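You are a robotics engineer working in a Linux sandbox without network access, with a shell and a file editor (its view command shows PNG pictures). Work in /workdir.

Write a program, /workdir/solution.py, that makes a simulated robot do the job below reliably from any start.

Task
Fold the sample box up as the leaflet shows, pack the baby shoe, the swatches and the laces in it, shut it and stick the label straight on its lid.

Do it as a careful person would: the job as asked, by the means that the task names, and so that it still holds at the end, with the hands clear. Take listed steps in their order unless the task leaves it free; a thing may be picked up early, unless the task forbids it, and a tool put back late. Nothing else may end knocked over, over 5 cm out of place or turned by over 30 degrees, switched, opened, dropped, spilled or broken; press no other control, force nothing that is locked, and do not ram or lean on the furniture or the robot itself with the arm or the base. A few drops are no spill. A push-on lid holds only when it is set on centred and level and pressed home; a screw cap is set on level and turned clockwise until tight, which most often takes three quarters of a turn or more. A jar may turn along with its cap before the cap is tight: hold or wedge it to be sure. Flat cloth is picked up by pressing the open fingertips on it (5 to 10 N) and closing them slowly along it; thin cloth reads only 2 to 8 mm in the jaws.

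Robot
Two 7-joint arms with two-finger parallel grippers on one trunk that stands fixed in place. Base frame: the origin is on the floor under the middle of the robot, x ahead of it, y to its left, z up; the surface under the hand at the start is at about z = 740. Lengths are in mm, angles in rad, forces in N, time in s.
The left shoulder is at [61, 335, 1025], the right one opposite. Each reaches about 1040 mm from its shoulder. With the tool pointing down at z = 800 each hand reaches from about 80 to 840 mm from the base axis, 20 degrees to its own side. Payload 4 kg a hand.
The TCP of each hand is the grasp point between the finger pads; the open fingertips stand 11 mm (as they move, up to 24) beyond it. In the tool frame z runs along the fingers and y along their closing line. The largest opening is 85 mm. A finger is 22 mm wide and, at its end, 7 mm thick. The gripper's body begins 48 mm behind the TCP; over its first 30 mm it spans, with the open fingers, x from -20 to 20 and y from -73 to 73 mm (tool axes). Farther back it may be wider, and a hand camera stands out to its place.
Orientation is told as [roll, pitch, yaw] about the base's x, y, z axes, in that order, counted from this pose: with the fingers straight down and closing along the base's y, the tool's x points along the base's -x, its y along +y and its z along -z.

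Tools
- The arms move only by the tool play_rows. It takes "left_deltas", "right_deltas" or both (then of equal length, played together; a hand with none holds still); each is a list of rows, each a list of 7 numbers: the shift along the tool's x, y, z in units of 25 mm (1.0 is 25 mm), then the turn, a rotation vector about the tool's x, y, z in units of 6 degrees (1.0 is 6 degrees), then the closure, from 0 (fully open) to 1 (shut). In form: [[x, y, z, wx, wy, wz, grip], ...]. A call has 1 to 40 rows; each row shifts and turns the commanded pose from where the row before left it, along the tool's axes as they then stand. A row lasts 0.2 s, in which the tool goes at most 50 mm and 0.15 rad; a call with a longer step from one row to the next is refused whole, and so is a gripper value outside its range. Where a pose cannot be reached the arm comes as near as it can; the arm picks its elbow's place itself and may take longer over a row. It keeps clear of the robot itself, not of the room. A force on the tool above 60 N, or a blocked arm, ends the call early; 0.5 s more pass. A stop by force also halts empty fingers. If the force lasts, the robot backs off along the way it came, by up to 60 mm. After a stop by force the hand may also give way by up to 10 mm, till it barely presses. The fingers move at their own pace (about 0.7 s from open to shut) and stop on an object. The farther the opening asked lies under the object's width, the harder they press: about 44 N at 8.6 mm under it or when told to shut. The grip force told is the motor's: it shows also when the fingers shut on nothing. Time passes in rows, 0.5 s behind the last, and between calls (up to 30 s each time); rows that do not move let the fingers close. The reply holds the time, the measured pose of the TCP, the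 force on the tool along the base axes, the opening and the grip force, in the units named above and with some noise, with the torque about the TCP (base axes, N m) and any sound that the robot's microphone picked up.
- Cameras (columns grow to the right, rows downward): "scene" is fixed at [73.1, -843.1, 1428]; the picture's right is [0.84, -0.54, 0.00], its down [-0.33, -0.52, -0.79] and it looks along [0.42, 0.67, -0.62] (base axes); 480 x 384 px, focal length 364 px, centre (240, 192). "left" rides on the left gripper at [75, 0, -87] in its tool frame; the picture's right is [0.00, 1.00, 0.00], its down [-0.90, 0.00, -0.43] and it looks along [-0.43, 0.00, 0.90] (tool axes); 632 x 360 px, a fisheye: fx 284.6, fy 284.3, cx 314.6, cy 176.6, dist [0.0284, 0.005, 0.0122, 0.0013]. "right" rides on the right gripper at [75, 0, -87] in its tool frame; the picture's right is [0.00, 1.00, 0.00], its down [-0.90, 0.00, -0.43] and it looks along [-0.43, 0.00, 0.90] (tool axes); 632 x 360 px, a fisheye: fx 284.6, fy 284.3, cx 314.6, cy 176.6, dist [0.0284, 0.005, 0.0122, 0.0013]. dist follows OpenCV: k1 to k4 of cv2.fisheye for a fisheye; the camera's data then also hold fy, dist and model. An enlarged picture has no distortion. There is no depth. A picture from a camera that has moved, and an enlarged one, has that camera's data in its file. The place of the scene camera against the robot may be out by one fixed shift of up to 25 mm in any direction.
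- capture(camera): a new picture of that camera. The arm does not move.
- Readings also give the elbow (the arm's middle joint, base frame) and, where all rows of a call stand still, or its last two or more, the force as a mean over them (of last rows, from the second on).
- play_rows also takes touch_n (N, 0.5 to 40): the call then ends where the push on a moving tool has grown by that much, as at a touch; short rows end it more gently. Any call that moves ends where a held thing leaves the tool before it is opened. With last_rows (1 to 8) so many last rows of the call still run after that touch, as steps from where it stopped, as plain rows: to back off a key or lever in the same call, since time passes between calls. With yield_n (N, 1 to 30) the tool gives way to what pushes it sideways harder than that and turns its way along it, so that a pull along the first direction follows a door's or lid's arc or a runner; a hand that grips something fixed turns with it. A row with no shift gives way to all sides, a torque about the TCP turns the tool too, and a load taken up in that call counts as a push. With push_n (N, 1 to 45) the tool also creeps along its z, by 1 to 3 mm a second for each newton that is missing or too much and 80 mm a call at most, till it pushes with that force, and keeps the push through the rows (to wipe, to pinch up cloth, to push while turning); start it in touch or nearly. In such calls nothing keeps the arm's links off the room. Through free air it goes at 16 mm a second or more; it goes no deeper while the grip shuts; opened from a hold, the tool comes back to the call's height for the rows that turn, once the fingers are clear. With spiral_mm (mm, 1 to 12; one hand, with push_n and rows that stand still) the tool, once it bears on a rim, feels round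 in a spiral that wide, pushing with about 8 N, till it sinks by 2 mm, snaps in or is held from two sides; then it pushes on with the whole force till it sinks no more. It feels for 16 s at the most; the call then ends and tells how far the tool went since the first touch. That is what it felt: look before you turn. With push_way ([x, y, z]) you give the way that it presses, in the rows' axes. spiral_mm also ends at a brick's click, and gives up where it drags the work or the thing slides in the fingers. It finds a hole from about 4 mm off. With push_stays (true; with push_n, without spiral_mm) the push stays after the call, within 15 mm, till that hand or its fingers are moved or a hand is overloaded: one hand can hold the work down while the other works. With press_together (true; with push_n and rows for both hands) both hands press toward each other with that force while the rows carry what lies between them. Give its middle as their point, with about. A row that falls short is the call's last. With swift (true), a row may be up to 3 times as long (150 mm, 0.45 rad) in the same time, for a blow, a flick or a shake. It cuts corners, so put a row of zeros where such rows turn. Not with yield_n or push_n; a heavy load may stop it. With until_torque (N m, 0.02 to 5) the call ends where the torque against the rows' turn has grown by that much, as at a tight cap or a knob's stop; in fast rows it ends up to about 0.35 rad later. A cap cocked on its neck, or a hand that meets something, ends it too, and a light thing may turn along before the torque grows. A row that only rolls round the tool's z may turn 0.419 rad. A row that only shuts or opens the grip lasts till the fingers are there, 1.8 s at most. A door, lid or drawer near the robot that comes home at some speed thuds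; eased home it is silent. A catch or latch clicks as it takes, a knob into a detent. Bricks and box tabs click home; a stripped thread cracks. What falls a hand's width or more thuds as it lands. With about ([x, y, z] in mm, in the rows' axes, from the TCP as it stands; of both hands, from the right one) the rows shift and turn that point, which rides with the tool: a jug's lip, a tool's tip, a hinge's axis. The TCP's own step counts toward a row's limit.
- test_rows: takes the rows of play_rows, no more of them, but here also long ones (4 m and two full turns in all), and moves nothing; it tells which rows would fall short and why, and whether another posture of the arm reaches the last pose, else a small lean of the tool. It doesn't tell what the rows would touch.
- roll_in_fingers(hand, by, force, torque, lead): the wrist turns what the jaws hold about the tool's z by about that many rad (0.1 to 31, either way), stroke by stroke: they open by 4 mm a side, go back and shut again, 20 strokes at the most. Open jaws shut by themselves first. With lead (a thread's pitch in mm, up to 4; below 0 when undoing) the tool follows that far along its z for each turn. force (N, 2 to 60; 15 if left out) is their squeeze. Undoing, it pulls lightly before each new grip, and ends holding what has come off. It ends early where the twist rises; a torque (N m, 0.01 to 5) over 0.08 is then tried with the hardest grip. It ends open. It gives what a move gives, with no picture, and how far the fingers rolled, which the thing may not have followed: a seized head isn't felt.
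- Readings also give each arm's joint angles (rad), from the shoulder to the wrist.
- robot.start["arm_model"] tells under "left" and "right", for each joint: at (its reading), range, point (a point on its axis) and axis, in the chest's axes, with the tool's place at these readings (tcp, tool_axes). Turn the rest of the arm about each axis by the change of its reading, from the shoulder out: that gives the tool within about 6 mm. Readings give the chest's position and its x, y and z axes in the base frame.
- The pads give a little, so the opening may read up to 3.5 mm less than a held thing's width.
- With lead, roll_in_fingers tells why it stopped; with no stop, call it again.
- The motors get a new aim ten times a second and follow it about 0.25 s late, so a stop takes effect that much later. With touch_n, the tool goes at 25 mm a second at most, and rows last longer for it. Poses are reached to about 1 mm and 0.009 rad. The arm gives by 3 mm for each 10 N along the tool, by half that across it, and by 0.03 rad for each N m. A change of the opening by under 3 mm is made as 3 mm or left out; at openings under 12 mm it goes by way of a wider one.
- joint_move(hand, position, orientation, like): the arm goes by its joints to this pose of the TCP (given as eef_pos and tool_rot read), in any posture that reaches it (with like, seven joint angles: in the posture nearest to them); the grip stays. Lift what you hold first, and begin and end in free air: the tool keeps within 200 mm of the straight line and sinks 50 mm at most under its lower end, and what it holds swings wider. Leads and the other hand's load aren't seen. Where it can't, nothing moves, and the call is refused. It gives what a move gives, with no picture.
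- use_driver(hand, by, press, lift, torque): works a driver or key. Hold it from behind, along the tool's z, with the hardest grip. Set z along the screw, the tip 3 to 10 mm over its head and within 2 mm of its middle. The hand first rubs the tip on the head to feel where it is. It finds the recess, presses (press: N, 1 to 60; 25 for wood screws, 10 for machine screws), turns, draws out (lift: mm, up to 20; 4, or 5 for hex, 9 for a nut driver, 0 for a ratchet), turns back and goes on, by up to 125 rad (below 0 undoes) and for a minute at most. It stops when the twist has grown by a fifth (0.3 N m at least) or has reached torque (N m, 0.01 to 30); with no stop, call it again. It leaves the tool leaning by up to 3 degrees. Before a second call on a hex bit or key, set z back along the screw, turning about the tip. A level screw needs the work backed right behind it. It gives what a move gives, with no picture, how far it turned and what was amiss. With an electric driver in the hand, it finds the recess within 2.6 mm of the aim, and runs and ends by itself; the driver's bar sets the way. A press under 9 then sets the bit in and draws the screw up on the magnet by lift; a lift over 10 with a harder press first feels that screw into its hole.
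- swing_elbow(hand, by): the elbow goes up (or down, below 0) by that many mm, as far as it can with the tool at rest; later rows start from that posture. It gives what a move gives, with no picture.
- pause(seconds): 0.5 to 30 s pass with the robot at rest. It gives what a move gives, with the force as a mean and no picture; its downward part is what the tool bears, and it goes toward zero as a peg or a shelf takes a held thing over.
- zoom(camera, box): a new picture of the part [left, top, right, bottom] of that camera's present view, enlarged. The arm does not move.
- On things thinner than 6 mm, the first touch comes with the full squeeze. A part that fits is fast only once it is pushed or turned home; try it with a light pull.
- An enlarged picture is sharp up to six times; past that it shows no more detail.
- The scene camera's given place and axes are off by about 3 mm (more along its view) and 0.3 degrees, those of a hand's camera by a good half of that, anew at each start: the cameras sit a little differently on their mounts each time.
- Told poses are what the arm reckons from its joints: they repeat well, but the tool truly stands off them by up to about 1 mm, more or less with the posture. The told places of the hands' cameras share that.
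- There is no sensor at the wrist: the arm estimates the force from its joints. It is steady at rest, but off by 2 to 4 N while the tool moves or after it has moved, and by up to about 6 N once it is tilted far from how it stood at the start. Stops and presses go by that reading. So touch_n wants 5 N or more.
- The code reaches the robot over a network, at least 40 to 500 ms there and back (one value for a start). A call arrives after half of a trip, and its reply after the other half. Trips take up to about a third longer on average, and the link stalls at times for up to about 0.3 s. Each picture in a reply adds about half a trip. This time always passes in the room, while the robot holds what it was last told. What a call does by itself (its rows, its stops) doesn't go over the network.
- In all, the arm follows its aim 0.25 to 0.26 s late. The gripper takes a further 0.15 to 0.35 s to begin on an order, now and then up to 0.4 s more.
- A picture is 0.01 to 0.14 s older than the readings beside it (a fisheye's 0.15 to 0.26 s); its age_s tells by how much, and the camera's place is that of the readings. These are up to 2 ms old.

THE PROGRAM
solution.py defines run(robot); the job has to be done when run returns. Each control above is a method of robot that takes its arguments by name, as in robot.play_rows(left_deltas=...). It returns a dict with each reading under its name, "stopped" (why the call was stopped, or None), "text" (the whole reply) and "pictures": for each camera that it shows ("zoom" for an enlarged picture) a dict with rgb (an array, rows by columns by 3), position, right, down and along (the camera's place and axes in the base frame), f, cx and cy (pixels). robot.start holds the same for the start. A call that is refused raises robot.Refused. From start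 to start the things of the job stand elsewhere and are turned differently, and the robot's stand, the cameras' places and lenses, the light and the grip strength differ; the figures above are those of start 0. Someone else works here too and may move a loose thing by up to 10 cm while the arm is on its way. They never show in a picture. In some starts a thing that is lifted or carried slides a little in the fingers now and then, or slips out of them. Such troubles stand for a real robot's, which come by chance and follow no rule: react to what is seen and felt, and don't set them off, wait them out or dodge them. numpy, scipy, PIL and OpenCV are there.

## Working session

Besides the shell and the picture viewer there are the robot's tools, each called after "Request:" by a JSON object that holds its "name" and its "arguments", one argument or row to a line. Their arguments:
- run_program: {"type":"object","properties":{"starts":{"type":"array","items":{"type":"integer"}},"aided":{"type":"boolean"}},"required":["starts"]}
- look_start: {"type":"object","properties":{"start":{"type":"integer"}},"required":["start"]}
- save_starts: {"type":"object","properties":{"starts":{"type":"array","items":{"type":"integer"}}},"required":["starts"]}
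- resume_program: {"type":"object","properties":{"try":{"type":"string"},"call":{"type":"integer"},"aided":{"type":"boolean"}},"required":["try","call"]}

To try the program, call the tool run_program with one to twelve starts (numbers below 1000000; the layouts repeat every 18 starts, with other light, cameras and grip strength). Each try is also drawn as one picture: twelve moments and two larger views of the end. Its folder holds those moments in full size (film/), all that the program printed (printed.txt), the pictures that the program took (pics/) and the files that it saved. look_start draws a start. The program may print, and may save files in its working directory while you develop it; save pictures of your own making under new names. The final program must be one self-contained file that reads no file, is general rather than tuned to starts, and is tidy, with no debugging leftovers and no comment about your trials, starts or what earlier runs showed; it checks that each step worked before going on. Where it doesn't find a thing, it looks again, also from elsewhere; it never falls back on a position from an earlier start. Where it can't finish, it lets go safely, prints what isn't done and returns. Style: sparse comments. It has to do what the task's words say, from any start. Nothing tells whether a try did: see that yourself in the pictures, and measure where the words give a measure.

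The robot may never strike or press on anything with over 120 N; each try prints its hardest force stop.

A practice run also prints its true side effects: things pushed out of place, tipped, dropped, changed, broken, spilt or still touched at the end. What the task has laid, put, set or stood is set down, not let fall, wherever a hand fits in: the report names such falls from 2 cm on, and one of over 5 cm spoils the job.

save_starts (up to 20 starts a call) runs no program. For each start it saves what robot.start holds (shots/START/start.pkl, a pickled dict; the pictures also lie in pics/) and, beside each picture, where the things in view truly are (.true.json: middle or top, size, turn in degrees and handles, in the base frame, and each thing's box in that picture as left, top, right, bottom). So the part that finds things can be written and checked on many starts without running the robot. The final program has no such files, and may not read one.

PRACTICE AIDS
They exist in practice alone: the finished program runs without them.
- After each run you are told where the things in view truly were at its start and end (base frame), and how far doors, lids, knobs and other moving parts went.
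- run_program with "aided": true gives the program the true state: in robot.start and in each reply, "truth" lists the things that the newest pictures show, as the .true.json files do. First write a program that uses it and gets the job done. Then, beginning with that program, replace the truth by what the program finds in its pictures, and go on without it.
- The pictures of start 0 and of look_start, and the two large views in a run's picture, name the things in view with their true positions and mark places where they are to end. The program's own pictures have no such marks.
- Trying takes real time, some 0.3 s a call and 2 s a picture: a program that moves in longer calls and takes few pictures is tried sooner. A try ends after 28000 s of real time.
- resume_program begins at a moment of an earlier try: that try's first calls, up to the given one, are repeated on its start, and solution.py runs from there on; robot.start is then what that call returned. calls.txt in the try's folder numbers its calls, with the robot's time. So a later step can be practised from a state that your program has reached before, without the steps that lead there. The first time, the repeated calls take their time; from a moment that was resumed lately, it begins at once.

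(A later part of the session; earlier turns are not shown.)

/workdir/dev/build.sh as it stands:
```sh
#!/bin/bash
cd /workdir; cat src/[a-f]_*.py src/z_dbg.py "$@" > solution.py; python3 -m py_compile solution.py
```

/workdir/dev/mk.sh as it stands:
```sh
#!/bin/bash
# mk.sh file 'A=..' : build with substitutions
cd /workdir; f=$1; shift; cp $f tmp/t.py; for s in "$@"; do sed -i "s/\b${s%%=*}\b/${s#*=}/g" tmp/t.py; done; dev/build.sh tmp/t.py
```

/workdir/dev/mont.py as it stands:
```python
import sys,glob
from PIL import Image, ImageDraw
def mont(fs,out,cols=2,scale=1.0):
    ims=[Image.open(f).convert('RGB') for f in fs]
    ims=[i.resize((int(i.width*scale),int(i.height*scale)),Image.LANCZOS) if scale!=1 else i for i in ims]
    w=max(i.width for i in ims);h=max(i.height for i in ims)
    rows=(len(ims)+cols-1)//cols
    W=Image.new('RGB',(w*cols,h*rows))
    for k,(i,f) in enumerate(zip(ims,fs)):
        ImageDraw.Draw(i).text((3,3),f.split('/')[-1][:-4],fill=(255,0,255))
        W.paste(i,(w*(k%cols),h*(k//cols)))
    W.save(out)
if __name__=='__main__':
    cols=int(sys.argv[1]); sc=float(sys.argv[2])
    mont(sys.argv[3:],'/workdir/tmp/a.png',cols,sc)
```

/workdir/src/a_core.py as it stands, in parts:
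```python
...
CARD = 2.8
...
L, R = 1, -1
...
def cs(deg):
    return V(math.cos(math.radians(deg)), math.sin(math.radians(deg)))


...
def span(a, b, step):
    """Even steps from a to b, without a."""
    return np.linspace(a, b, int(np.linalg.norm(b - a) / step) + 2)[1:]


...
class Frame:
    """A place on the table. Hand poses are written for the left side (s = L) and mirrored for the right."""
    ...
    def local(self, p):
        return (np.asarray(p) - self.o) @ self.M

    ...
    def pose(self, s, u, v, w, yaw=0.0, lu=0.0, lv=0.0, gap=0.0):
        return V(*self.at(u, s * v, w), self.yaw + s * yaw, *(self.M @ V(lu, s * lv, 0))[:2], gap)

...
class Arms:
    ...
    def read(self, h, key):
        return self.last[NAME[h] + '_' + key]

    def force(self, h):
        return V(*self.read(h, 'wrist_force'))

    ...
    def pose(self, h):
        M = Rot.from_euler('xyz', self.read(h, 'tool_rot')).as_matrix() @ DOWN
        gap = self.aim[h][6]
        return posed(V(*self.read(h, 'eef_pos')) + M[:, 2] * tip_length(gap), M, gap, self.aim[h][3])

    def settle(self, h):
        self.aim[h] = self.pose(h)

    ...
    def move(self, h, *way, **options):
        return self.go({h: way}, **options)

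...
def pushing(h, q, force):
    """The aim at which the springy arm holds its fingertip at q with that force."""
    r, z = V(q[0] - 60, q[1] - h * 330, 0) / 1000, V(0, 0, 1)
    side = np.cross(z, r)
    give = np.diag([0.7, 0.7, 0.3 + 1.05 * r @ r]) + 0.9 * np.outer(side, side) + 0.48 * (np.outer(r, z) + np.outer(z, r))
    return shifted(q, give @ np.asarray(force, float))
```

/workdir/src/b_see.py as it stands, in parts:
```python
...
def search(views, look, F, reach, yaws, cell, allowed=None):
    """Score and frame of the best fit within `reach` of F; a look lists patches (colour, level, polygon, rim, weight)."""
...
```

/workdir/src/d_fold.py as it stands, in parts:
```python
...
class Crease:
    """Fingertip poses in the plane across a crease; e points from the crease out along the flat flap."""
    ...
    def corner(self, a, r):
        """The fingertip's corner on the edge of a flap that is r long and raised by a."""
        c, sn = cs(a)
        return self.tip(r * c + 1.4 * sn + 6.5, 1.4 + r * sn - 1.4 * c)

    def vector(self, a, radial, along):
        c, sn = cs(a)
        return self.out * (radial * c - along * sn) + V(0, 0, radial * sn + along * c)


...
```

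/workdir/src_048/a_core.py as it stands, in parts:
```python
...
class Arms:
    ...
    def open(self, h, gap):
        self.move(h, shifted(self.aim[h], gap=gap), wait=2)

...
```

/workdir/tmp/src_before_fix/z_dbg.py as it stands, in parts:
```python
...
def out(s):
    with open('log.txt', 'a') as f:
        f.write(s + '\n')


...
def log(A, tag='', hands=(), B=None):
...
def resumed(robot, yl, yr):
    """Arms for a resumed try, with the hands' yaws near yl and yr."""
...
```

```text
Stopped: the front and the back wall do not come up. Not done: folding the box, packing the baby shoe, packing the swatches, packing the laces, shutting the box, labelling it.

start 460: the program ran to its end; ended at 636 s after 308 calls; force stops 0; side effects: none; picture: runs/079_start460/film.png
truly, at the start (base frame, mm): sample box middle [495.0, 68.0, 741.0], turned -116.0 degrees; baby shoe middle [697.0, -179.0, 762.0], turned 101.0 degrees; sample box inside top [498.0, 67.0, 743.0], turned -116.0 degrees; swatches middle [521.0, -162.0, 748.0], turned 102.0 degrees; laces middle [463.0, 332.0, 749.0], turned -10.0 degrees; label middle [657.0, 386.0, 815.0], turned -115.0 degrees; sample box left front ear middle [459.0, 217.0, 741.0], turned to -0.0 degrees (shut 90.0, open 0.0); sample box left inner wall middle [583.0, 250.0, 741.0], turned to 0.0 degrees (shut 90.0, open 0.0); sample box left wall top middle [567.0, 217.0, 741.0], turned to 0.0 degrees (shut 90.0, open 0.0); sample box left outer wall middle [550.0, 183.0, 741.0], turned to 0.0 degrees (shut 90.0, open 0.0); sample box right back ear middle [530.0, -81.0, 741.0], turned to 0.0 degrees (shut 90.0, open 0.0); sample box right inner wall middle [407.0, -113.0, 741.0], turned to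 0.0 degrees (shut 90.0, open 0.0); sample box right lid wing middle [624.0, -113.0, 741.0], turned to 0.0 degrees (shut 90.0, open 0.0); sample box right wall top middle [423.0, -80.0, 741.0], turned to 0.0 degrees (shut 90.0, open 0.0); sample box right outer wall middle [439.0, -47.0, 741.0], turned to 0.0 degrees (shut 90.0, open 0.0); sample box front wall middle [407.0, 111.0, 741.0], turned to 0.0 degrees (shut 90.0, open 0.0)
truly, at the end (base frame, mm): label middle [546.0, 76.0, 809.0], turned -99.0 degrees; football boot middle [583.0, -408.0, 775.0], turned 90.0 degrees; sample box left wall top middle [558.0, 188.0, 810.0], turned to 83.2 degrees (shut 90.0, open 0.0); sample box left outer wall middle [559.0, 191.0, 776.0], turned to 89.6 degrees (shut 90.0, open 0.0); sample box left inner wall middle [558.0, 184.0, 777.0], turned to 96.1 degrees (shut 90.0, open 0.0); sample box left lid wing middle [556.0, 174.0, 782.0], turned to 103.2 degrees (shut 90.0, open 0.0); label feeder middle [690.0, 370.0, 777.0], turned -115.0 degrees; sample box lid middle [542.0, 99.0, 807.0], turned to 91.2 degrees (shut 90.0, open 0.0); sample box front wall middle [478.0, 111.0, 775.0], turned to 89.4 degrees (shut 90.0, open 0.0); sample box tuck flap middle [481.0, 111.0, 774.0], turned to 88.4 degrees (shut 90.0, open 0.0); sample box back wall middle [604.0, 88.0, 776.0], turned to 90.9 degrees (shut 90.0, open 0.0); sample box right wall top middle [525.0, 11.0, 810.0], turned to 82.4 degrees (shut 90.0, open 0.0); shoe jack middle [625.0, -649.0, 793.0], turned 180.0 degrees; sample box right inner wall middle [526.0, 14.0, 777.0], turned to 97.0 degrees (shut 90.0, open 0.0); sample box right outer wall middle [524.0, 7.0, 776.0], turned to 89.6 degrees (shut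 90.0, open 0.0); leaflet middle [881.0, -314.0, 873.0], turned -90.0 degrees
truly, parts that move: sample box left front ear turns from 90 (shut) to 0 (open) degrees: -0 at the start, -1.2 to 169.9 on the way, 89.6 at the end; sample box left inner wall turns from 90 (shut) to 0 (open) degrees: 0 at the start, 0 to 134.6 on the way, 96.1 at the end; sample box left wall top turns from 90 (shut) to 0 (open) degrees: 0 at the start, 0 to 87.5 on the way, 83.2 at the end; sample box left outer wall turns from 90 (shut) to 0 (open) degrees: 0 at the start, -0.1 to 90.5 on the way, 89.6 at the end; sample box right back ear turns from 90 (shut) to 0 (open) degrees: 0 at the start, -2.5 to 172 on the way, 89.6 at the end; sample box right inner wall turns from 90 (shut) to 0 (open) degrees: 0 at the start, 0 to 131.2 on the way, 97 at the end; sample box right lid wing turns from 90 (shut) to 0 (open) degrees: 0 at the start, -2.1 to 172 on the way, 101.5 at the end; sample box right wall top turns from 90 (shut) to 0 (open) degrees: 0 at the start, 0 to 86.8 on the way, 82.4 at the end

start 463: the program ran to its end; ended at 610 s after 296 calls; force stops 0; side effects: none; picture: runs/079_start463/film.png
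truly, at the start (base frame, mm): sample box middle [376.0, -65.0, 741.0], turned -94.0 degrees; baby shoe middle [333.0, -393.0, 762.0], turned 62.0 degrees; sample box inside top [380.0, -65.0, 743.0], turned -94.0 degrees; swatches middle [458.0, -433.0, 748.0], turned 109.0 degrees; laces middle [290.0, 190.0, 749.0], turned 91.0 degrees; label middle [482.0, 255.0, 815.0], turned -123.0 degrees; sample box right lid wing middle [562.0, -187.0, 741.0], turned to 0.0 degrees (shut 90.0, open 0.0); sample box left outer wall middle [385.0, 62.0, 741.0], turned to 0.0 degrees (shut 90.0, open 0.0); sample box right back ear middle [463.0, -191.0, 741.0], turned to 0.0 degrees (shut 90.0, open 0.0); sample box left wall top middle [388.0, 99.0, 741.0], turned to 0.0 degrees (shut 90.0, open 0.0); leaflet middle [739.0, -459.0, 873.0], turned -90.0 degrees; sample box left front ear middle [288.0, 61.0, 741.0], turned to -0.0 degrees (shut 90.0, open 0.0); sample box left inner wall middle [391.0, 136.0, 741.0], turned to 0.0 degrees (shut 90.0, open 0.0); sample box left back ear middle [481.0, 46.0, 741.0], turned to 0.0 degrees (shut 90.0, open 0.0); sample box right inner wall middle [361.0, -266.0, 741.0], turned to 0.0 degrees (shut 90.0, open 0.0); sample box front wall middle [278.0, -58.0, 741.0], turned to 0.0 degrees (shut 90.0, open 0.0)
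truly, at the end (base frame, mm): sample box inside top [465.0, -87.0, 743.0], turned -93.0 degrees; label middle [463.0, -106.0, 809.0], turned -93.0 degrees; label feeder middle [513.0, 234.0, 777.0], turned -123.0 degrees; sample box right wall top middle [457.0, -177.0, 810.0], turned to 83.4 degrees (shut 90.0, open 0.0); sample box right outer wall middle [457.0, -181.0, 776.0], turned to 89.6 degrees (shut 90.0, open 0.0); sample box right lid wing middle [458.0, -164.0, 782.0], turned to 101.4 degrees (shut 90.0, open 0.0); leaflet middle [739.0, -459.0, 873.0], turned -90.0 degrees; sample box lid middle [461.0, -87.0, 807.0], turned to 91.1 degrees (shut 90.0, open 0.0); football boot middle [433.0, -558.0, 775.0], turned 90.0 degrees; sample box back wall middle [524.0, -90.0, 776.0], turned to 91.0 degrees (shut 90.0, open 0.0); sample box tuck flap middle [400.0, -84.0, 774.0], turned to 88.5 degrees (shut 90.0, open 0.0); sample box front wall middle [397.0, -84.0, 775.0], turned to 89.3 degrees (shut 90.0, open 0.0); sample box left wall top middle [465.0, 3.0, 810.0], turned to 81.3 degrees (shut 90.0, open 0.0); sample box left lid wing middle [465.0, -11.0, 782.0], turned to 103.2 degrees (shut 90.0, open 0.0); sample box left outer wall middle [465.0, 6.0, 776.0], turned to 89.7 degrees (shut 90.0, open 0.0); sample box left inner wall middle [465.0, -1.0, 777.0], turned to 98.1 degrees (shut 90.0, open 0.0)
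truly, parts that move: sample box right lid wing turns from 90 (shut) to 0 (open) degrees: 0 at the start, -1.4 to 172 on the way, 101.4 at the end; sample box left outer wall turns from 90 (shut) to 0 (open) degrees: 0 at the start, -0.1 to 90.5 on the way, 89.7 at the end; sample box right back ear turns from 90 (shut) to 0 (open) degrees: 0 at the start, 0 to 172 on the way, 89.6 at the end; sample box left wall top turns from 90 (shut) to 0 (open) degrees: 0 at the start, 0 to 89.5 on the way, 81.3 at the end; sample box left front ear turns from 90 (shut) to 0 (open) degrees: -0 at the start, -0 to 172 on the way, 89.6 at the end; sample box left inner wall turns from 90 (shut) to 0 (open) degrees: 0 at the start, 0 to 136.5 on the way, 98.1 at the end; sample box left back ear turns from 90 (shut) to 0 (open) degrees: 0 at the start, 0 to 172 on the way, 89.6 at the end; sample box right inner wall turns from 90 (shut) to 0 (open) degrees: 0 at the start, 0 to 133.3 on the way, 96 at the end

start 464: the program ran to its end; ended at 789 s after 335 calls; force stops 0; side effects: none; picture: runs/079_start464/film.png
truly, at the start (base frame, mm): sample box middle [499.0, 31.0, 741.0], turned -87.0 degrees; baby shoe middle [430.0, -272.0, 762.0], turned 92.0 degrees; sample box inside top [503.0, 31.0, 743.0], turned -87.0 degrees; swatches middle [657.0, -300.0, 748.0], turned 6.0 degrees; laces middle [415.0, 345.0, 749.0], turned -164.0 degrees; label middle [535.0, 404.0, 815.0], turned -80.0 degrees; sample box left inner wall middle [487.0, 232.0, 741.0], turned to 0.0 degrees (shut 90.0, open 0.0); sample box left wall top middle [489.0, 195.0, 741.0], turned to 0.0 degrees (shut 90.0, open 0.0); sample box left outer wall middle [491.0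, 158.0, 741.0], turned to 0.0 degrees (shut 90.0, open 0.0); sample box left back ear middle [588.0, 155.0, 741.0], turned to 0.0 degrees (shut 90.0, open 0.0); sample box left front ear middle [395.0, 143.0, 741.0], turned to -0.0 degrees (shut 90.0, open 0.0); label feeder middle [571.0, 410.0, 777.0], turned -80.0 degrees; sample box right front ear middle [409.0, -94.0, 741.0], turned to -0.0 degrees (shut 90.0, open 0.0); sample box right inner wall middle [511.0, -171.0, 741.0], turned to 0.0 degrees (shut 90.0, open 0.0); sample box right wall top middle [509.0, -134.0, 741.0], turned to 0.0 degrees (shut 90.0, open 0.0); sample box left lid wing middle [687.0, 150.0, 741.0], turned to 0.0 degrees (shut 90.0, open 0.0)
truly, at the end (base frame, mm): label middle [503.0, 23.0, 809.0], turned -89.0 degrees; label feeder middle [571.0, 410.0, 777.0], turned -80.0 degrees; football boot middle [533.0, -408.0, 775.0], turned 90.0 degrees; sample box left wall top middle [494.0, 133.0, 810.0], turned to 82.6 degrees (shut 90.0, open 0.0); sample box left outer wall middle [494.0, 136.0, 776.0], turned to 89.6 degrees (shut 90.0, open 0.0); sample box left inner wall middle [494.0, 129.0, 777.0], turned to 96.7 degrees (shut 90.0, open 0.0); sample box left lid wing middle [495.0, 119.0, 782.0], turned to 103.2 degrees (shut 90.0, open 0.0); sample box right wall top middle [500.0, -48.0, 810.0], turned to 84.0 degrees (shut 90.0, open 0.0); sample box lid middle [498.0, 43.0, 807.0], turned to 91.1 degrees (shut 90.0, open 0.0); sample box right outer wall middle [500.0, -51.0, 776.0], turned to 89.6 degrees (shut 90.0, open 0.0); sample box right inner wall middle [500.0, -44.0, 777.0], turned to 95.4 degrees (shut 90.0, open 0.0); leaflet middle [839.0, -325.0,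 873.0], turned -90.0 degrees; shoe jack middle [575.0, -649.0, 793.0], turned -180.0 degrees; sample box back wall middle [561.0, 45.0, 776.0], turned to 91.0 degrees (shut 90.0, open 0.0); sample box front wall middle [433.0, 41.0, 775.0], turned to 89.3 degrees (shut 90.0, open 0.0)
truly, parts that move: sample box left inner wall turns from 90 (shut) to 0 (open) degrees: 0 at the start, -0.3 to 134.4 on the way, 96.7 at the end; sample box left wall top turns from 90 (shut) to 0 (open) degrees: 0 at the start, -0.2 to 88.3 on the way, 82.6 at the end; sample box left outer wall turns from 90 (shut) to 0 (open) degrees: 0 at the start, -0.1 to 90.5 on the way, 89.6 at the end; sample box left back ear turns from 90 (shut) to 0 (open) degrees: 0 at the start, -0.1 to 172 on the way, 89.6 at the end; sample box left front ear turns from 90 (shut) to 0 (open) degrees: -0 at the start, -0.3 to 171 on the way, 89.6 at the end; sample box right front ear turns from 90 (shut) to 0 (open) degrees: -0 at the start, -9.4 to 168.3 on the way, 89.6 at the end; sample box right inner wall turns from 90 (shut) to 0 (open) degrees: 0 at the start, 0 to 131 on the way, 95.4 at the end; sample box right wall top turns from 90 (shut) to 0 (open) degrees: 0 at the start, 0 to 86.6 on the way, 84 at the end

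start 465: the program ran to its end; ended at 590 s after 290 calls; force stops 0; side effects: none; picture: runs/079_start465/film.png
truly, at the start (base frame, mm): sample box middle [467.0, 13.0, 741.0], turned -80.0 degrees; baby shoe middle [415.0, -290.0, 762.0], turned -107.0 degrees; sample box inside top [471.0, 14.0, 743.0], turned -80.0 degrees; swatches middle [553.0, -280.0, 748.0], turned 145.0 degrees; laces middle [466.0, 316.0, 749.0], turned 51.0 degrees; label middle [586.0, 327.0, 815.0], turned -86.0 degrees; sample box right inner wall middle [502.0, -186.0, 741.0], turned to 0.0 degrees (shut 90.0, open 0.0); sample box right wall top middle [496.0, -150.0, 741.0], turned to 0.0 degrees (shut 90.0, open 0.0); sample box right outer wall middle [489.0, -113.0, 741.0], turned to 0.0 degrees (shut 90.0, open 0.0); sample box right front ear middle [392.0, -121.0, 741.0], turned to -0.0 degrees (shut 90.0, open 0.0); sample box right back ear middle [583.0, -87.0, 741.0], turned to 0.0 degrees (shut 90.0, open 0.0); sample box left wall top middle [438.0, 175.0, 741.0], turned to 0.0 degrees (shut 90.0, open 0.0); sample box left outer wall middle [445.0, 138.0, 741.0], turned to 0.0 degrees (shut 90.0, open 0.0); sample box left inner wall middle [432.0, 211.0, 741.0], turned to 0.0 degrees (shut 90.0, open 0.0); sample box left front ear middle [351.0, 113.0, 741.0], turned to -0.0 degrees (shut 90.0, open 0.0); sample box left back ear middle [542.0, 147.0, 741.0], turned to 0.0 degrees (shut 90.0, open 0.0)
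truly, at the end (base frame, mm): label middle [512.0, -11.0, 809.0], turned -89.0 degrees; label feeder middle [623.0, 330.0, 777.0], turned -86.0 degrees; football boot middle [483.0, -458.0, 775.0], turned 90.0 degrees; sample box left wall top middle [504.0, 98.0, 810.0], turned to 80.1 degrees (shut 90.0, open 0.0); leaflet middle [776.0, -360.0, 873.0], turned -91.0 degrees; sample box right wall top middle [506.0, -82.0, 810.0], turned to 79.7 degrees (shut 90.0, open 0.0); sample box left outer wall middle [504.0, 102.0, 776.0], turned to 89.7 degrees (shut 90.0, open 0.0); sample box left inner wall middle [504.0, 94.0, 777.0], turned to 99.2 degrees (shut 90.0, open 0.0); sample box right outer wall middle [506.0, -85.0, 776.0], turned to 89.7 degrees (shut 90.0, open 0.0); sample box left lid wing middle [504.0, 84.0, 782.0], turned to 103.2 degrees (shut 90.0, open 0.0); sample box right inner wall middle [506.0, -78.0, 777.0], turned to 99.6 degrees (shut 90.0, open 0.0); sample box right lid wing middle [506.0, -69.0, 782.0], turned to 102.2 degrees (shut 90.0, open 0.0); sample box lid middle [505.0, 8.0, 807.0], turned to 91.1 degrees (shut 90.0, open 0.0); sample box back wall middle [568.0, 9.0, 776.0], turned to 91.0 degrees (shut 90.0, open 0.0); sample box front wall middle [440.0, 7.0, 775.0], turned to 89.3 degrees (shut 90.0, open 0.0)
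truly, parts that move: sample box right inner wall turns from 90 (shut) to 0 (open) degrees: 0 at the start, 0 to 134.1 on the way, 99.6 at the end; sample box right wall top turns from 90 (shut) to 0 (open) degrees: 0 at the start, 0 to 83.2 on the way, 79.7 at the end; sample box right outer wall turns from 90 (shut) to 0 (open) degrees: 0 at the start, -1.8 to 90.5 on the way, 89.7 at the end; sample box right front ear turns from 90 (shut) to 0 (open) degrees: -0 at the start, -10.3 to 167.3 on the way, 89.6 at the end; sample box right back ear turns from 90 (shut) to 0 (open) degrees: 0 at the start, 0 to 172 on the way, 89.6 at the end; sample box left wall top turns from 90 (shut) to 0 (open) degrees: 0 at the start, 0 to 87.8 on the way, 80.1 at the end; sample box left outer wall turns from 90 (shut) to 0 (open) degrees: 0 at the start, -0.1 to 90.5 on the way, 89.7 at the end; sample box left inner wall turns from 90 (shut) to 0 (open) degrees: 0 at the start, 0 to 136.8 on the way, 99.2 at the end

start 466: the program ran to its end; ended at 658 s after 306 calls; force stops 0; side effects: none; picture: runs/079_start466/film.png
truly, at the start (base frame, mm): sample box middle [439.0, 88.0, 741.0], turned -99.0 degrees; baby shoe middle [424.0, -257.0, 762.0], turned 57.0 degrees; sample box inside top [443.0, 88.0, 743.0], turned -99.0 degrees; swatches middle [594.0, -205.0, 748.0], turned -57.0 degrees; laces middle [503.0, 417.0, 749.0], turned -94.0 degrees; label middle [643.0, 293.0, 815.0], turned -97.0 degrees; sample box left inner wall middle [472.0, 287.0, 741.0], turned to 0.0 degrees (shut 90.0, open 0.0); sample box left wall top middle [466.0, 251.0, 741.0], turned to 0.0 degrees (shut 90.0, open 0.0); sample box left outer wall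 middle [460.0, 214.0, 741.0], turned to 0.0 degrees (shut 90.0, open 0.0); sample box right inner wall middle [406.0, -111.0, 741.0], turned to 0.0 degrees (shut 90.0, open 0.0); sample box left front ear middle [363.0, 221.0, 741.0], turned to -0.0 degrees (shut 90.0, open 0.0); sample box right wall top middle [412.0, -74.0, 741.0], turned to 0.0 degrees (shut 90.0, open 0.0); sample box right outer wall middle [418.0, -38.0, 741.0], turned to 0.0 degrees (shut 90.0, open 0.0); sample box left back ear middle [554.0, 190.0, 741.0], turned to 0.0 degrees (shut 90.0, open 0.0); sample box right back ear middle [515.0, -45.0, 741.0], turned to 0.0 degrees (shut 90.0, open 0.0); label feeder middle [679.0, 289.0, 777.0], turned -97.0 degrees
truly, at the end (base frame, mm): label middle [423.0, 86.0, 809.0], turned -86.0 degrees; football boot middle [533.0, -408.0, 775.0], turned 90.0 degrees; sample box left wall top middle [412.0, 195.0, 810.0], turned to 82.5 degrees (shut 90.0, open 0.0); sample box left inner wall middle [412.0, 191.0, 777.0], turned to 96.8 degrees (shut 90.0, open 0.0); label feeder middle [679.0, 289.0, 777.0], turned -97.0 degrees; sample box lid middle [419.0, 105.0, 807.0], turned to 91.1 degrees (shut 90.0, open 0.0); sample box back wall middle [482.0, 110.0, 776.0], turned to 91.0 degrees (shut 90.0, open 0.0); leaflet middle [821.0, -311.0, 873.0], turned -95.0 degrees; sample box front wall middle [354.0, 100.0, 775.0], turned to 89.4 degrees (shut 90.0, open 0.0); sample box right wall top middle [425.0, 15.0, 810.0], turned to 80.4 degrees (shut 90.0, open 0.0); sample box right inner wall middle [425.0, 19.0, 777.0], turned to 98.9 degrees (shut 90.0, open 0.0); sample box right outer wall middle [425.0, 12.0, 776.0], turned to 89.7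 degrees (shut 90.0, open 0.0)
truly, parts that move: sample box left inner wall turns from 90 (shut) to 0 (open) degrees: 0 at the start, 0 to 133.3 on the way, 96.8 at the end; sample box left wall top turns from 90 (shut) to 0 (open) degrees: 0 at the start, 0 to 87.4 on the way, 82.5 at the end; sample box left outer wall turns from 90 (shut) to 0 (open) degrees: 0 at the start, -0.1 to 90.4 on the way, 89.6 at the end; sample box right inner wall turns from 90 (shut) to 0 (open) degrees: 0 at the start, 0 to 132.2 on the way, 98.9 at the end; sample box left front ear turns from 90 (shut) to 0 (open) degrees: -0 at the start, -0 to 170.9 on the way, 89.6 at the end; sample box right wall top turns from 90 (shut) to 0 (open) degrees: 0 at the start, 0 to 84.6 on the way, 80.4 at the end; sample box right outer wall turns from 90 (shut) to 0 (open) degrees: 0 at the start, -1.8 to 90.5 on the way, 89.7 at the end; sample box left back ear turns from 90 (shut) to 0 (open) degrees: 0 at the start, -1.4 to 172 on the way, 89.6 at the end

start 467: the program ran to its end; ended at 571 s after 278 calls; force stops 0; side effects: none; picture: runs/079_start467/film.png
truly, at the start (base frame, mm): sample box middle [431.0, -31.0, 741.0], turned -104.0 degrees; baby shoe middle [469.0, -397.0, 762.0], turned -71.0 degrees; sample box inside top [434.0, -32.0, 743.0], turned -104.0 degrees; swatches middle [608.0, -370.0, 748.0], turned 114.0 degrees; laces middle [358.0, 311.0, 749.0], turned -166.0 degrees; label middle [589.0, 220.0, 815.0], turned -106.0 degrees; label feeder middle [624.0, 210.0, 777.0], turned -106.0 degrees; sample box left inner wall middle [478.0, 165.0, 741.0], turned to 0.0 degrees (shut 90.0, open 0.0); sample box left wall top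 middle [469.0, 129.0, 741.0], turned to 0.0 degrees (shut 90.0, open 0.0); sample box left outer wall middle [461.0, 93.0, 741.0], turned to 0.0 degrees (shut 90.0, open 0.0); sample box left back ear middle [552.0, 61.0, 741.0], turned to 0.0 degrees (shut 90.0, open 0.0); sample box right back ear middle [497.0, -170.0, 741.0], turned to 0.0 degrees (shut 90.0, open 0.0); sample box right inner wall middle [383.0, -227.0, 741.0], turned to 0.0 degrees (shut 90.0, open 0.0); sample box right wall top middle [392.0, -192.0, 741.0], turned to 0.0 degrees (shut 90.0, open 0.0); sample box left front ear middle [365.0, 107.0, 741.0], turned to -0.0 degrees (shut 90.0, open 0.0); sample box right lid wing middle [595.0, -182.0, 741.0], turned to 0.0 degrees (shut 90.0, open 0.0)
truly, at the end (base frame, mm): label middle [411.0, -73.0, 809.0], turned -96.0 degrees; football boot middle [483.0, -508.0, 775.0], turned 90.0 degrees; label feeder middle [624.0, 210.0, 777.0], turned -106.0 degrees; sample box right wall top middle [398.0, -140.0, 810.0], turned to 78.6 degrees (shut 90.0, open 0.0); sample box right outer wall middle [398.0, -143.0, 776.0], turned to 89.7 degrees (shut 90.0, open 0.0); sample box right inner wall middle [398.0, -136.0, 777.0], turned to 100.7 degrees (shut 90.0, open 0.0); sample box right lid wing middle [400.0, -127.0, 782.0], turned to 101.5 degrees (shut 90.0, open 0.0); leaflet middle [779.0, -409.0, 873.0], turned -85.0 degrees; sample box back wall middle [471.0, -57.0, 776.0], turned to 91.0 degrees (shut 90.0, open 0.0); sample box lid middle [408.0, -50.0, 807.0], turned to 91.1 degrees (shut 90.0, open 0.0); sample box left wall top middle [418.0, 40.0, 810.0], turned to 80.5 degrees (shut 90.0, open 0.0); sample box left outer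 wall middle [418.0, 43.0, 776.0], turned to 89.7 degrees (shut 90.0, open 0.0); sample box left inner wall middle [417.0, 36.0, 777.0], turned to 98.8 degrees (shut 90.0, open 0.0); sample box left lid wing middle [417.0, 26.0, 782.0], turned to 103.2 degrees (shut 90.0, open 0.0); sample box front wall middle [344.0, -43.0, 775.0], turned to 89.3 degrees (shut 90.0, open 0.0)
truly, parts that move: sample box left inner wall turns from 90 (shut) to 0 (open) degrees: 0 at the start, 0 to 135.2 on the way, 98.8 at the end; sample box left wall top turns from 90 (shut) to 0 (open) degrees: 0 at the start, 0 to 87.2 on the way, 80.5 at the end; sample box left outer wall turns from 90 (shut) to 0 (open) degrees: 0 at the start, 0 to 90.5 on the way, 89.7 at the end; sample box left back ear turns from 90 (shut) to 0 (open) degrees: 0 at the start, -0.1 to 172 on the way, 89.6 at the end; sample box right back ear turns from 90 (shut) to 0 (open) degrees: 0 at the start, -0.1 to 172 on the way, 89.6 at the end; sample box right inner wall turns from 90 (shut) to 0 (open) degrees: 0 at the start, 0 to 133.9 on the way, 100.7 at the end; sample box right wall top turns from 90 (shut) to 0 (open) degrees: 0 at the start, -0.2 to 85.5 on the way, 78.6 at the end; sample box left front ear turns from 90 (shut) to 0 (open) degrees: -0 at the start, -0 to 171.9 on the way, 89.6 at the end
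```

```bash
cd /workdir; dev/sum.sh 079 2>/dev/null; grep -v '^   spot \(baby\|swat\|laces\|boot\|label\)' runs/079_start456/log.txt | cut -c1-190 | head -50
```

```text
451(1) gripped*4 set[27.9, 1.7, 16.9] clk22 out[0, 0] ajar0.00 label(2,-22,-0.5) laid0.3 
       !! t367 heard: thud
       !! t367 stopped in row 18 (left hand): the held thing left the tool
452(2) set[26.9, 0.6, 21.5] clk22 out[0, 0] ajar0.00 label(-1,-21,0.1) laid-0.3 
453(3) pressed*3 set[26.9, 13.0, 16.9] clk22 out[0, 0] ajar0.00 label(-1,-18,0.0) laid0.2 
454(4) set[26.9, 1.5, 15.8] clk22 out[0, 0] ajar0.00 label(2,-16,0.3) laid0.3 
455(5) set[23.1, 1.0, 30.8] clk22 out[0, 0] ajar0.00 label(2,-19,-0.2) laid-0.7 
456(6) survey*5 push*16 pinched*5 lid t*0 hem*0 pressed*0 outside*0 gripped*0 wing flat*0 tuck*0 shut*0 pinch *0 laid*0 set[] clk out[] ajar Stopped: the front and the back wall do not come up. Not done: folding the box, packing the baby shoe, packing the swatches, packing the laces, shutting the box, labelling it.
460(10) pressed*3 missed*1 set[27.9, 2.6, 16.3] clk22 out[0, 0] ajar0.00 label(6,-21,1.8) laid1.6 
463(13) missed*1 set[25.4, 1.3, 16.5] clk22 out[0, 0] ajar0.00 label(0,-18,-0.1) laid-0.5 
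464(14) survey*2 pinched*2 gripped*4 set[26.0, 4.8, 15.2] clk22 out[0, 0] ajar0.00 label(7,-18,-0.2) laid-0.5 
       !! t63 stopped in row 8 (right hand): the held thing left the tool
       !! t445 stopped in row 15 (right hand): the held thing left the tool
       !! t470 right hand out of reach, : row 1 (row 1: joint 6, 7 at its end ; short by 13.0 mm and 0.0 rad)
       !! t472 right hand out of reach, : row 1 (row 1: joint 6, 7 at its end ; short by 21.0 mm and 0.0 rad)
       !! t475 right hand out of reach, : row 1 (row 1: joint 6, 7 at its end ; short by 13.0 mm and 0.035 rad)
465(15) laid*2 set[29.8, 2.4, 16.8] clk22 out[0, 0] ajar0.00 label(4,-18,0.3) laid0.0 
       !! t243 stopped in row 13 (left hand): the held thing left the tool
466(16) pressed*3 missed*1 set[25.0, 2.2, 16.2] clk22 out[0, 0] ajar0.00 label(1,-19,0.3) laid-0.4 
467(17) set[25.2, 1.7, 16.9] clk22 out[0, 0] ajar0.00 label(4,-21,0.8) laid-0.2 
   spot blank 0.85 (490.0,-50.0,21.0) T(490,-49,21)
   spot blank 0.86 (490.0,-50.0,21.0) T(490,-49,21)
   survey 6 376.00 (489.3,-49.3,21.1) [1.3, 1.0, 0.3, -0.2, -0.1, -0.0] [-0.4, -1.3, -2.6, -0.1, -0.1, -0.1] 
   place -11.71 461.00 20.00 0 
   elbow right 149.23 43.74 [15.0, 26.0, -16.0, 118.0, 12.0, 38.0, 72.0] t: 25.6 
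   blank (488.5,-50.2,21.7) 68 90 93 T(490,-49,21)
front at 0 t32 box1,-0,-1/0
push -8.6 t35 r[-129.4 -67.5 2.6] d[-0 -1 -2] f[-2 -0 4] e41 j18,37,-11|16,24,69 l[10.1 -63.4 5.6] d[-9 7 -20] f[4 -4 25] e66 j20,55,-17|-25,30,-29 box1,-0,-1/0
push -1.4 t39 r[-136.6 -67.8 -0.1] d[7 -0 1] f[-10 1 2] e41 j18,37,-11|16,24,69 l[10.1 -63.4 5.6] d[-9 7 -20] f[4 -4 25] e66 j20,55,-17|-25,30,-29 box1,-0,-1/0
peeled t42 r[-80.5 -67.5 64.8] d[1 -1 -1] f[-3 1 1] e46 j15,33,-14|12,40,73 box1,-0,-1/0 F11
front at 0 t47 box1,-0,-1/0
push 4.2 t51 r[-142.2 -68.4 0.4] d[13 0 1] f[-19 -0 5] e42 j18,37,-11|16,25,68 l[10.6 -63.3 5.6] d[-10 7 -19] f[5 -3 24] e65 j20,55,-17|-25,30,-29 box1,-0,-1/0
peeled t54 r[-80.9 -67.5 70.2] d[0 -1 -1] f[-2 -0 2] e46 j15,32,-15|12,41,74 box1,-0,-1/0
front at 0 t59 box1,-0,-1/0
push 4.2 t63 r[-142.2 -67.3 0.5] d[13 -1 0] f[-18 -0 5] e42 j18,37,-11|17,24,68 l[10.5 -63.3 5.6] d[-10 7 -20] f[4 -3 25] e66 j20,55,-17|-25,30,-29 box1,-0,-1/0
peeled t66 r[-81.3 -68.1 70.7] d[1 -0 -1] f[-1 1 1] e47 j15,32,-15|12,41,74 box1,-0,0/0
pinched 64 t75 r[-84.4 -49.4 40.9] d[2 -1 -1] f[-0 -0 0] e-47 j46,30,18|20,-14,58 box1,-0,-1/0
   spot blank 0.82 (485.0,-45.0,21.0) T(485,-45,21)
   spot blank 0.82 (485.0,-50.0,21.0) T(485,-45,21)
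   survey 6 380.00 (486.2,-47.3,20.6) [2.5, -0.2, -0.1, -0.2, -0.0, -0.0] [0.1, -3.3, -4.1, -0.0, -0.2, -0.0] 
   place -11.64 465.00 20.00 0 
   blank (486.8,-48.4,21.1) 30 78 100 T(485,-45,21)
front at 0 t115 box-0,4,-0/0
push 2.7 t119 r[-140.7 -30.2 0.5] d[11 -0 0] f[-15 -0 2] e30 j27,37,-7|10,25,67 l[10.7 -24.3 5.6] d[-10 5 -18] f[5 -2 25] e95 j12,54,-24|-17,26,-30 box3,4,1/0
peeled t122 r[-80.4 -30.0 68.6] d[0 -0 -0] f[-2 -1 1] e37 j23,32,-11|8,41,71 box3,4,1/0
front at 3 t127 box3,4,1/0
push 3.0 t131 r[-141.0 -29.4 -0.1] d[12 -1 1] f[-14 1 5] e30 j27,37,-7|10,24,67 l[10.5 -24.4 5.6] d[-10 5 -18] f[5 -2 26] e93 j12,54,-24|-17,26,-30 box3,4,1/0
peeled t134 r[-80.6 -29.4 68.4] d[0 -1 0] f[-2 -0 1] e36 j23,32,-11|8,41,71 box3,4,1/0
front at 3 t139 box3,4,1/0
push 2.9 t142 r[-140.9 -28.8 -0.1] d[12 -2 1] f[-16 2 4] e30 j27,37,-8|10,24,67 l[10.5 -24.5 5.6] d[-10 5 -18] f[5 -2 25] e93 j12,54,-24|-17,26,-30 box3,4,1/0
peeled t146 r[-81.2 -29.8 68.6] d[1 -1 -0] f[-1 0 1] e37 j23,32,-11|8,41,71 box3,4,1/0
pinched 64 t155 r[-84.4 -48.7 40.6] d[2 -1 -1] f[-0 0 1] e-52 j48,31,20|22,-14,54 box3,4,1/0 F9
   spot blank 0.82 (480.0,-40.0,21.0) T(483,-40,21)
   spot blank 0.82 (485.0,-45.0,21.0) T(483,-40,21)
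   survey 6 380.00 (485.6,-44.5,20.9) [5.2, -0.7, -0.5, -0.2, -0.1, 0.2] [-0.4, -5.2, -4.5, 0.0, -0.1, 0.1] 
   place -11.64 465.00 20.00 0 
   elbow left 117.70 48.40 [19.0, 48.0, -13.0, 89.0, -29.0, 38.0, -26.0] t: 188.4 
   blank (485.8,-47.2,21.5) 30 77 74 T(483,-40,21)
front at 0 t194 box0,8,-0/0
push 3.8 t198 r[-141.8 -31.8 -0.7] d[12 1 2] f[-17 1 3] e23 j28,37,-5|8,24,70 l[10.6 -24.9 5.7] d[-10 6 -18] f[4 -2 26] e67 j16,52,-16|-31,27,-20 box2,8,1/0
peeled t201 r[-80.8 -30.9 69.9] d[0 1 -1] f[-2 -0 1] e23 j26,32,-6|5,40,74 box2,8,1/0 F12
front at 0 t206 box2,8,1/0
push 2.4 t210 r[-140.4 -31.2 0.3] d[11 1 1] f[-16 2 2] e23 j28,36,-5|8,24,70 l[11.0 -25.0 5.7] d[-10 6 -18] f[4 -2 26] e67 j16,52,-16|-30,27,-20 box3,8,1/0
peeled t213 r[-81.0 -30.3 67.9] d[1 -0 0] f[-2 -0 0] e24 j26,32,-7|6,39,74 box3,8,1/0
front at 3 t218 box2,8,1/0
push 2.6 t222 r[-140.6 -31.0 -0.2] d[11 1 1] f[-15 0 5] e24 j28,37,-6|9,24,69 l[10.8 -25.0 5.7] d[-10 6 -18] f[4 -2 25] e67 j16,52,-16|-30,27,-20 box2,8,1/0
peeled t225 r[-80.8 -30.5 68.3] d[1 0 -0] f[-3 -1 0] e25 j26,32,-7|6,39,73 box2,8,1/0
pinched 64 t234 r[-83.0 -50.4 40.0] d[0 0 0] f[-1 -1 -0] e-53 j48,31,20|17,-15,59 box2,8,1/0 F9
   spot blank 0.81 (480.0,-35.0,21.0) T(481,-36,22)
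   spot blank 0.82 (480.0,-40.0,21.0) T(481,-36,22)
```

```bash
cd /workdir; ls runs/079_start456/pics | grep png | head -24 | tr '\n' ' '; sed -n 12,40p runs/079_start456/calls.txt | cut -c1-110; cat dev/t_peel.py; grep -h -A3 '^push' runs/0{64,72,78,79}_start*/log.txt | grep -E '^(push|peeled)' | grep -E 'r\[-(1[23]|[78])' | grep -v '^peeled.*RI' | awk '{print $1,$2,$4,$5,$6,$7,$8,$9,$10,$11,$12,$NF}' | head -0
```

```text
000_left.png 000_right.png 000_scene.png 004_left.png 005_right.png 009_left.png 010_right.png 015_left.png 016_right.png 021_right.png 032_right.png 042_right.png 063_left.png 064_right.png 068_left.png 069_right.png 073_left.png 074_right.png 079_right.png 087_right.png 096_right.png 115_left.png 116_right.png 120_left.png 12 26.9 s capture
13 27.2 s capture
14 28.7 s play_rows
15 30.4 s play_rows
16 31.6 s pause
17 31.7 s capture
18 33.2 s play_rows
19 35.4 s play_rows
20 36.2 s play_rows
21 39.1 s play_rows
22 42.5 s play_rows
23 45.2 s pause
24 46.3 s play_rows
25 47.4 s pause
26 47.6 s capture
27 48.9 s play_rows
28 51.0 s play_rows
29 54.4 s play_rows
30 57.1 s pause
31 58.3 s play_rows
32 59.4 s pause
33 59.6 s capture
34 61.0 s play_rows
35 63.0 s play_rows
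36 66.5 s play_rows
37 69.1 s pause
38 70.3 s play_rows
39 72.5 s play_rows
40 73.8 s play_rows


def run(robot):
    A = resumed(robot, 195, -75)
    B = Frame(BX)
    C = Crease(B, R, (-64, 30), (-1, 0), 90)
    hold = B.pose(L, 10, -25, CARD + 2.8, 180, 14, 25)
    A.aim[L][6] = A.aim[R][6] = 0
    A.settle(L), A.settle(R)
    A.press(L, hold, 26, 6 * C.out)
    sq = lambda a: 13 - a / 14
    for end in ENDS:
        views = A.look(L, R)
        rest = front_angle(views, B)
        log(A, 'seen %d %d %d' % (rest, front_angle(views[:1], B), front_angle(views[1:], B)), [R], B)
        peel(A, C, 67.5, sq, 3.5, end, max(0, rest - 5))
        A.move(R, shifted(A.aim[R], 25 * C.out), C.tip(75, 80))
        A.pause(2)
        log(A, 'rest', [R], B)
    views = A.look(L, R)
    log(A, 'seen %d' % front_angle(views, B), [R], B)
```

```bash
cd /workdir; python3 dev/mont.py 2 1.0 runs/079_start456/pics/{021_right,032_right,079_right,073_left}.png; python3 - <<'PY'
import glob,re
for d in sorted(glob.glob('/workdir/runs/0[67]*_start*')):
    try: L=open(d+'/log.txt').read().split('\n')
    except OSError: continue
    k=[i for i,l in enumerate(L) if l.startswith('pinched')]
    if not k: continue
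    s=''
    for l in L[:k[0]]:
        if l.startswith('push'):
            m=re.search(r'r\[(\S+) (\S+) (\S+)\] d\[(.*?)\] f\[(.*?)\]',l); s+=' | %s v%.0f w%s f[%s]'%(l.split()[1],float(m.group(2)),m.group(3),m.group(5))
        if l.startswith('peeled'):
            m=re.search(r' F(\d+)',l); s+=' => F%s'%(m.group(1) if m else '-')
    sv=[l for l in L if 'survey' in l]
    if not sv: continue
    e=float(sv[0].split()[2]); B=re.search(r'\((.*?)\)',sv[0]).group(1)
    n=int(d.split('start')[1])
    if n%18==6 or s.count('|')>1 or not re.search(r'F[5-9]\d$',s): print(d[-12:],n%18,e,B,s)
PY
```

```text
064_start420 6 380.0 491.3,-48.5,21.3  | -8.5 v-30 w3.0 f[-4 -1 4] | 0.0 v-30 w0.3 f[-12 1 2] => F29
067_start420 6 380.0 500.4,-36.4,23.9  | 2.0 v-51 w1.4 f[-17 -2 9] => F-
070_start420 6 380.0 498.4,-34.5,23.5 
071_start420 6 380.0 500.2,-36.1,23.8  => F83
072_start438 6 380.0 489.4,-49.4,20.9  | -1.9 v-68 w0.1 f[-8 -0 -0] => F77
079_start456 6 376.0 489.3,-49.3,21.1  | -8.6 v-68 w2.6 f[-2 -0 4] | -1.4 v-68 w-0.1 f[-10 1 2] => F11 | 4.2 v-68 w0.4 f[-19 -0 5] => F- | 4.2 v-67 w0.5 f[-18 -0 5] => F-
```

View /workdir/tmp/a.png

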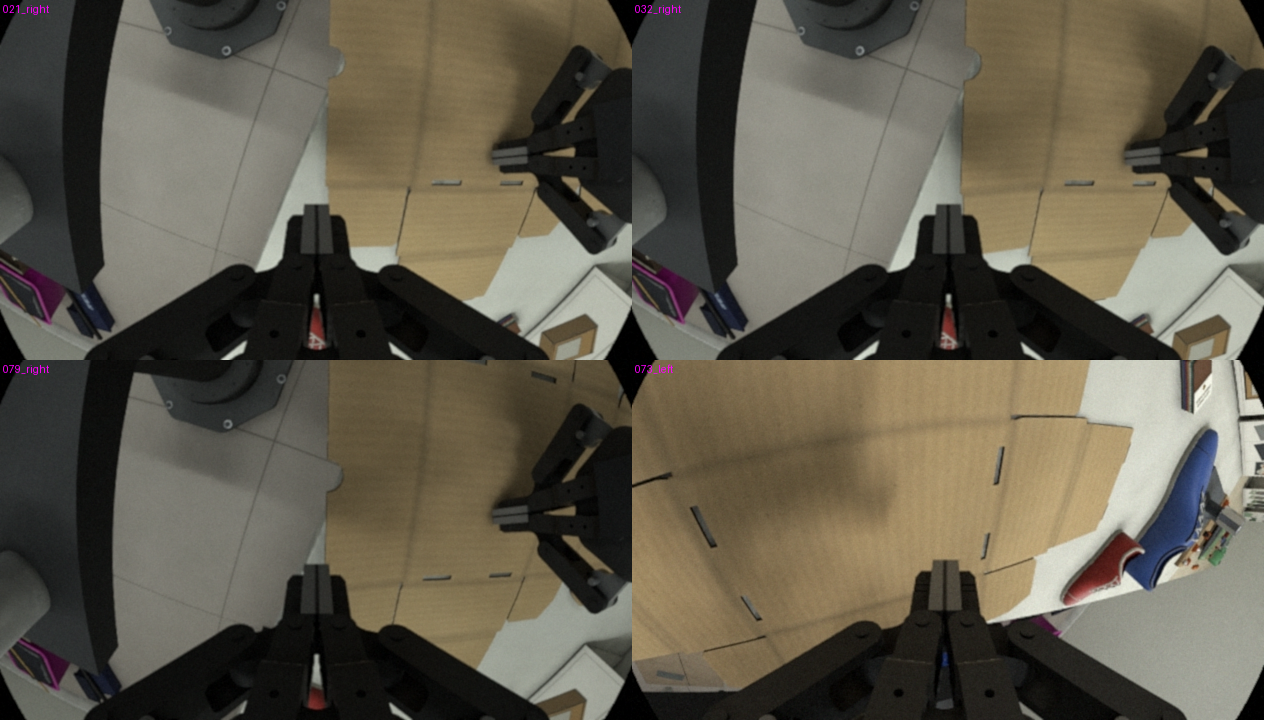

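```bash
cd /workdir; cat > dev/t_peel2.py <<'PY'


def run(robot):
    A = resumed(robot, 201, -69)
    B = Frame(488.5, -50.2, 21.7)
    C = Crease(B, R, (-64, 68), (-1, 0), 90)
    hold = B.pose(L, 10, 5 - 68, CARD + 2.8, 180, 14, 25)
    A.aim[L][6] = A.aim[R][6] = 0
    A.settle(L), A.settle(R)
    A.aim[R] = pushing(R, C.corner(0, 67.5), C.vector(0, -13, -4))
    length, lift = 66.1, 3.5
    squeeze = lambda a: 13 - a / 14
    for a in [0, *span(0, 20, 5.1), *span(20, 82, 8.5)]:
        A.move(R, pushing(R, C.corner(a, length), C.vector(a, -squeeze(a), lift * min(1, a / 14) - 0.5)))
        p = B.local(A.pose(R)[:3])
        T = {t['name']: t.get('now') for t in A.last.get('truth', [])}
        F = T.get('sample box front wall', -99)
        out('a %.0f tip u %.1f w %.1f f %s  F %.1f edge-low u %.1f w %.1f' % (a, p[0], p[2], (A.force(R) @ B.M).round(1), F, -64 - 67.5 * cs(F)[0] - 1.4 * cs(F)[1], 1.4 + 67.5 * cs(F)[1] - 1.4 * cs(F)[0]))
PY
dev/build.sh dev/t_peel2.py
```

```text
(no output)
```

Request:
{"name": "resume_program", "arguments": {
  "try": "079_start456",
  "call": 21,
  "aided": true
}}

```text
start 456: the program ran to its end; ended at 51 s after 15 calls; force stops 0; side effects: sample box is still touched; picture: runs/080_start456/film.png
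truly, at the start (base frame, mm): sample box middle [490.0, -49.0, 741.0], turned -69.0 degrees; baby shoe middle [459.0, -343.0, 762.0], turned 76.0 degrees; sample box inside top [493.0, -48.0, 743.0], turned -69.0 degrees; swatches middle [716.0, -307.0, 748.0], turned 154.0 degrees; laces middle [569.0, 400.0, 749.0], turned 6.0 degrees; label middle [738.0, 260.0, 815.0], turned -95.0 degrees; sample box right front ear middle [443.0, -195.0, 741.0], turned to -0.0 degrees (shut 90.0, open 0.0); sample box right inner wall middle [563.0, -237.0, 741.0], turned to 0.0 degrees (shut 90.0, open 0.0); sample box right wall top middle [550.0, -203.0, 741.0], turned to 0.0 degrees (shut 90.0, open 0.0); sample box right outer wall middle [536.0, -168.0, 741.0], turned to 0.0 degrees (shut 90.0, open 0.0); sample box left wall top middle [430.0, 104.0, 741.0], turned to 0.0 degrees (shut 90.0, open 0.0); sample box left inner wall middle [416.0, 138.0, 741.0], turned to 0.0 degrees (shut 90.0, open 0.0); sample box left outer wall middle [443.0, 69.0, 741.0], turned to 0.0 degrees (shut 90.0, open 0.0); sample box left back ear middle [537.0, 96.0, 741.0], turned to 0.0 degrees (shut 90.0, open 0.0); sample box left front ear middle [356.0, 26.0, 741.0], turned to -0.0 degrees (shut 90.0, open 0.0); sample box front wall middle [399.0, -85.0, 741.0], turned to 0.0 degrees (shut 90.0, open 0.0)
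truly, at the end (base frame, mm): sample box middle [490.0, -50.0, 741.0], turned -69.0 degrees; baby shoe middle [459.0, -343.0, 762.0], turned 76.0 degrees; sample box inside top [493.0, -48.0, 743.0], turned -69.0 degrees; swatches middle [716.0, -307.0, 748.0], turned 154.0 degrees; laces middle [569.0, 400.0, 749.0], turned 6.0 degrees; label middle [738.0, 260.0, 815.0], turned -95.0 degrees; sample box right outer wall middle [536.0, -169.0, 741.0], turned to 0.0 degrees (shut 90.0, open 0.0); sample box right front ear middle [443.0, -195.0, 747.0], turned to 0.0 degrees (shut 90.0, open 0.0); sample box back wall middle [581.0, -14.0, 741.0], turned to 0.0 degrees (shut 90.0, open 0.0); sample box front wall middle [399.0, -85.0, 748.0], turned to 10.4 degrees (shut 90.0, open 0.0); sample box right back ear middle [623.0, -125.0, 742.0], turned to 0.0 degrees (shut 90.0, open 0.0); sample box right wall top middle [550.0, -203.0, 742.0], turned to -0.0 degrees (shut 90.0, open 0.0); sample box right inner wall middle [563.0, -238.0, 742.0], turned to -0.0 degrees (shut 90.0, open 0.0); sample box left outer wall middle [443.0, 69.0, 742.0], turned to 0.0 degrees (shut 90.0, open 0.0); sample box lid middle [671.0, 21.0, 742.0], turned to -0.0 degrees (shut 90.0, open 0.0); sample box right lid wing middle [711.0, -79.0, 742.0], turned to 0.0 degrees (shut 90.0, open 0.0)
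truly, parts that move: sample box right front ear turns from 90 (shut) to 0 (open) degrees: -0 at the start, -0 to -0 on the way, 0 at the end; sample box right inner wall turns from 90 (shut) to 0 (open) degrees: 0 at the start, 0 to 0 on the way, -0 at the end; sample box right wall top turns from 90 (shut) to 0 (open) degrees: 0 at the start, 0 to 0 on the way, -0 at the end; sample box right outer wall turns from 90 (shut) to 0 (open) degrees: 0 at the start, 0 to 0 on the way, 0 at the end; sample box left wall top turns from 90 (shut) to 0 (open) degrees: 0 at the start, 0 to 0 on the way, 0 at the end; sample box left inner wall turns from 90 (shut) to 0 (open) degrees: 0 at the start, 0 to 0 on the way, 0 at the end; sample box left outer wall turns from 90 (shut) to 0 (open) degrees: 0 at the start, 0 to 0 on the way, 0 at the end; sample box left back ear turns from 90 (shut) to 0 (open) degrees: 0 at the start, 0 to 0 on the way, 0 at the end
```

```bash
cd /workdir; cat runs/080_start456/log.txt
```

```text
a 0 tip u -136.3 w 0.2 f [-11.6   1.3   0.4]  F 0.2 edge-low u -131.5 w 0.2
a 5 tip u -136.0 w 5.7 f [-10.    0.4  -0.9]  F 4.7 edge-low u -131.4 w 5.5
a 10 tip u -135.2 w 11.2 f [-10.7   1.5  -0.9]  F 9.5 edge-low u -130.8 w 11.2
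a 15 tip u -133.9 w 17.4 f [-10.8   1.9  -1.3]  F 14.8 edge-low u -129.6 w 17.3
a 20 tip u -132.3 w 21.9 f [-9.5  2.3 -1.3]  F 18.9 edge-low u -128.3 w 21.9
a 28 tip u -128.8 w 30.6 f [-9.3  0.8 -0.5]  F 26.5 edge-low u -125.0 w 30.3
a 36 tip u -124.7 w 37.5 f [-8.8 -0.7  0.6]  F 33.0 edge-low u -121.4 w 37.0
a 43 tip u -113.7 w 45.6 f [-2.   0.7 -0.5]  F 10.4 edge-low u -130.6 w 12.2
a 51 tip u -109.4 w 51.2 f [-1.6 -0.5 -0.1]  F 10.4 edge-low u -130.6 w 12.2
a 59 tip u -102.7 w 56.3 f [-1.9  0.6  0.5]  F 10.4 edge-low u -130.6 w 12.2
a 66 tip u -96.1 w 60.4 f [-1.6  0.3  0.9]  F 10.4 edge-low u -130.6 w 12.2
a 74 tip u -88.2 w 63.2 f [-1.7  0.4  1. ]  F 10.4 edge-low u -130.6 w 12.2
a 82 tip u -80.4 w 64.9 f [-2.2 -0.4  1.7]  F 10.4 edge-low u -130.6 w 12.2
```

```bash
cd /workdir; sed -i 's/squeeze = lambda a: 13 - a \/ 14/squeeze = lambda a: np.interp(a, (0, 35, 82), SQ)/' dev/t_peel2.py; dev/mk.sh dev/t_peel2.py 'SQ=(17,16,7)'
```

```text
(no output)
```

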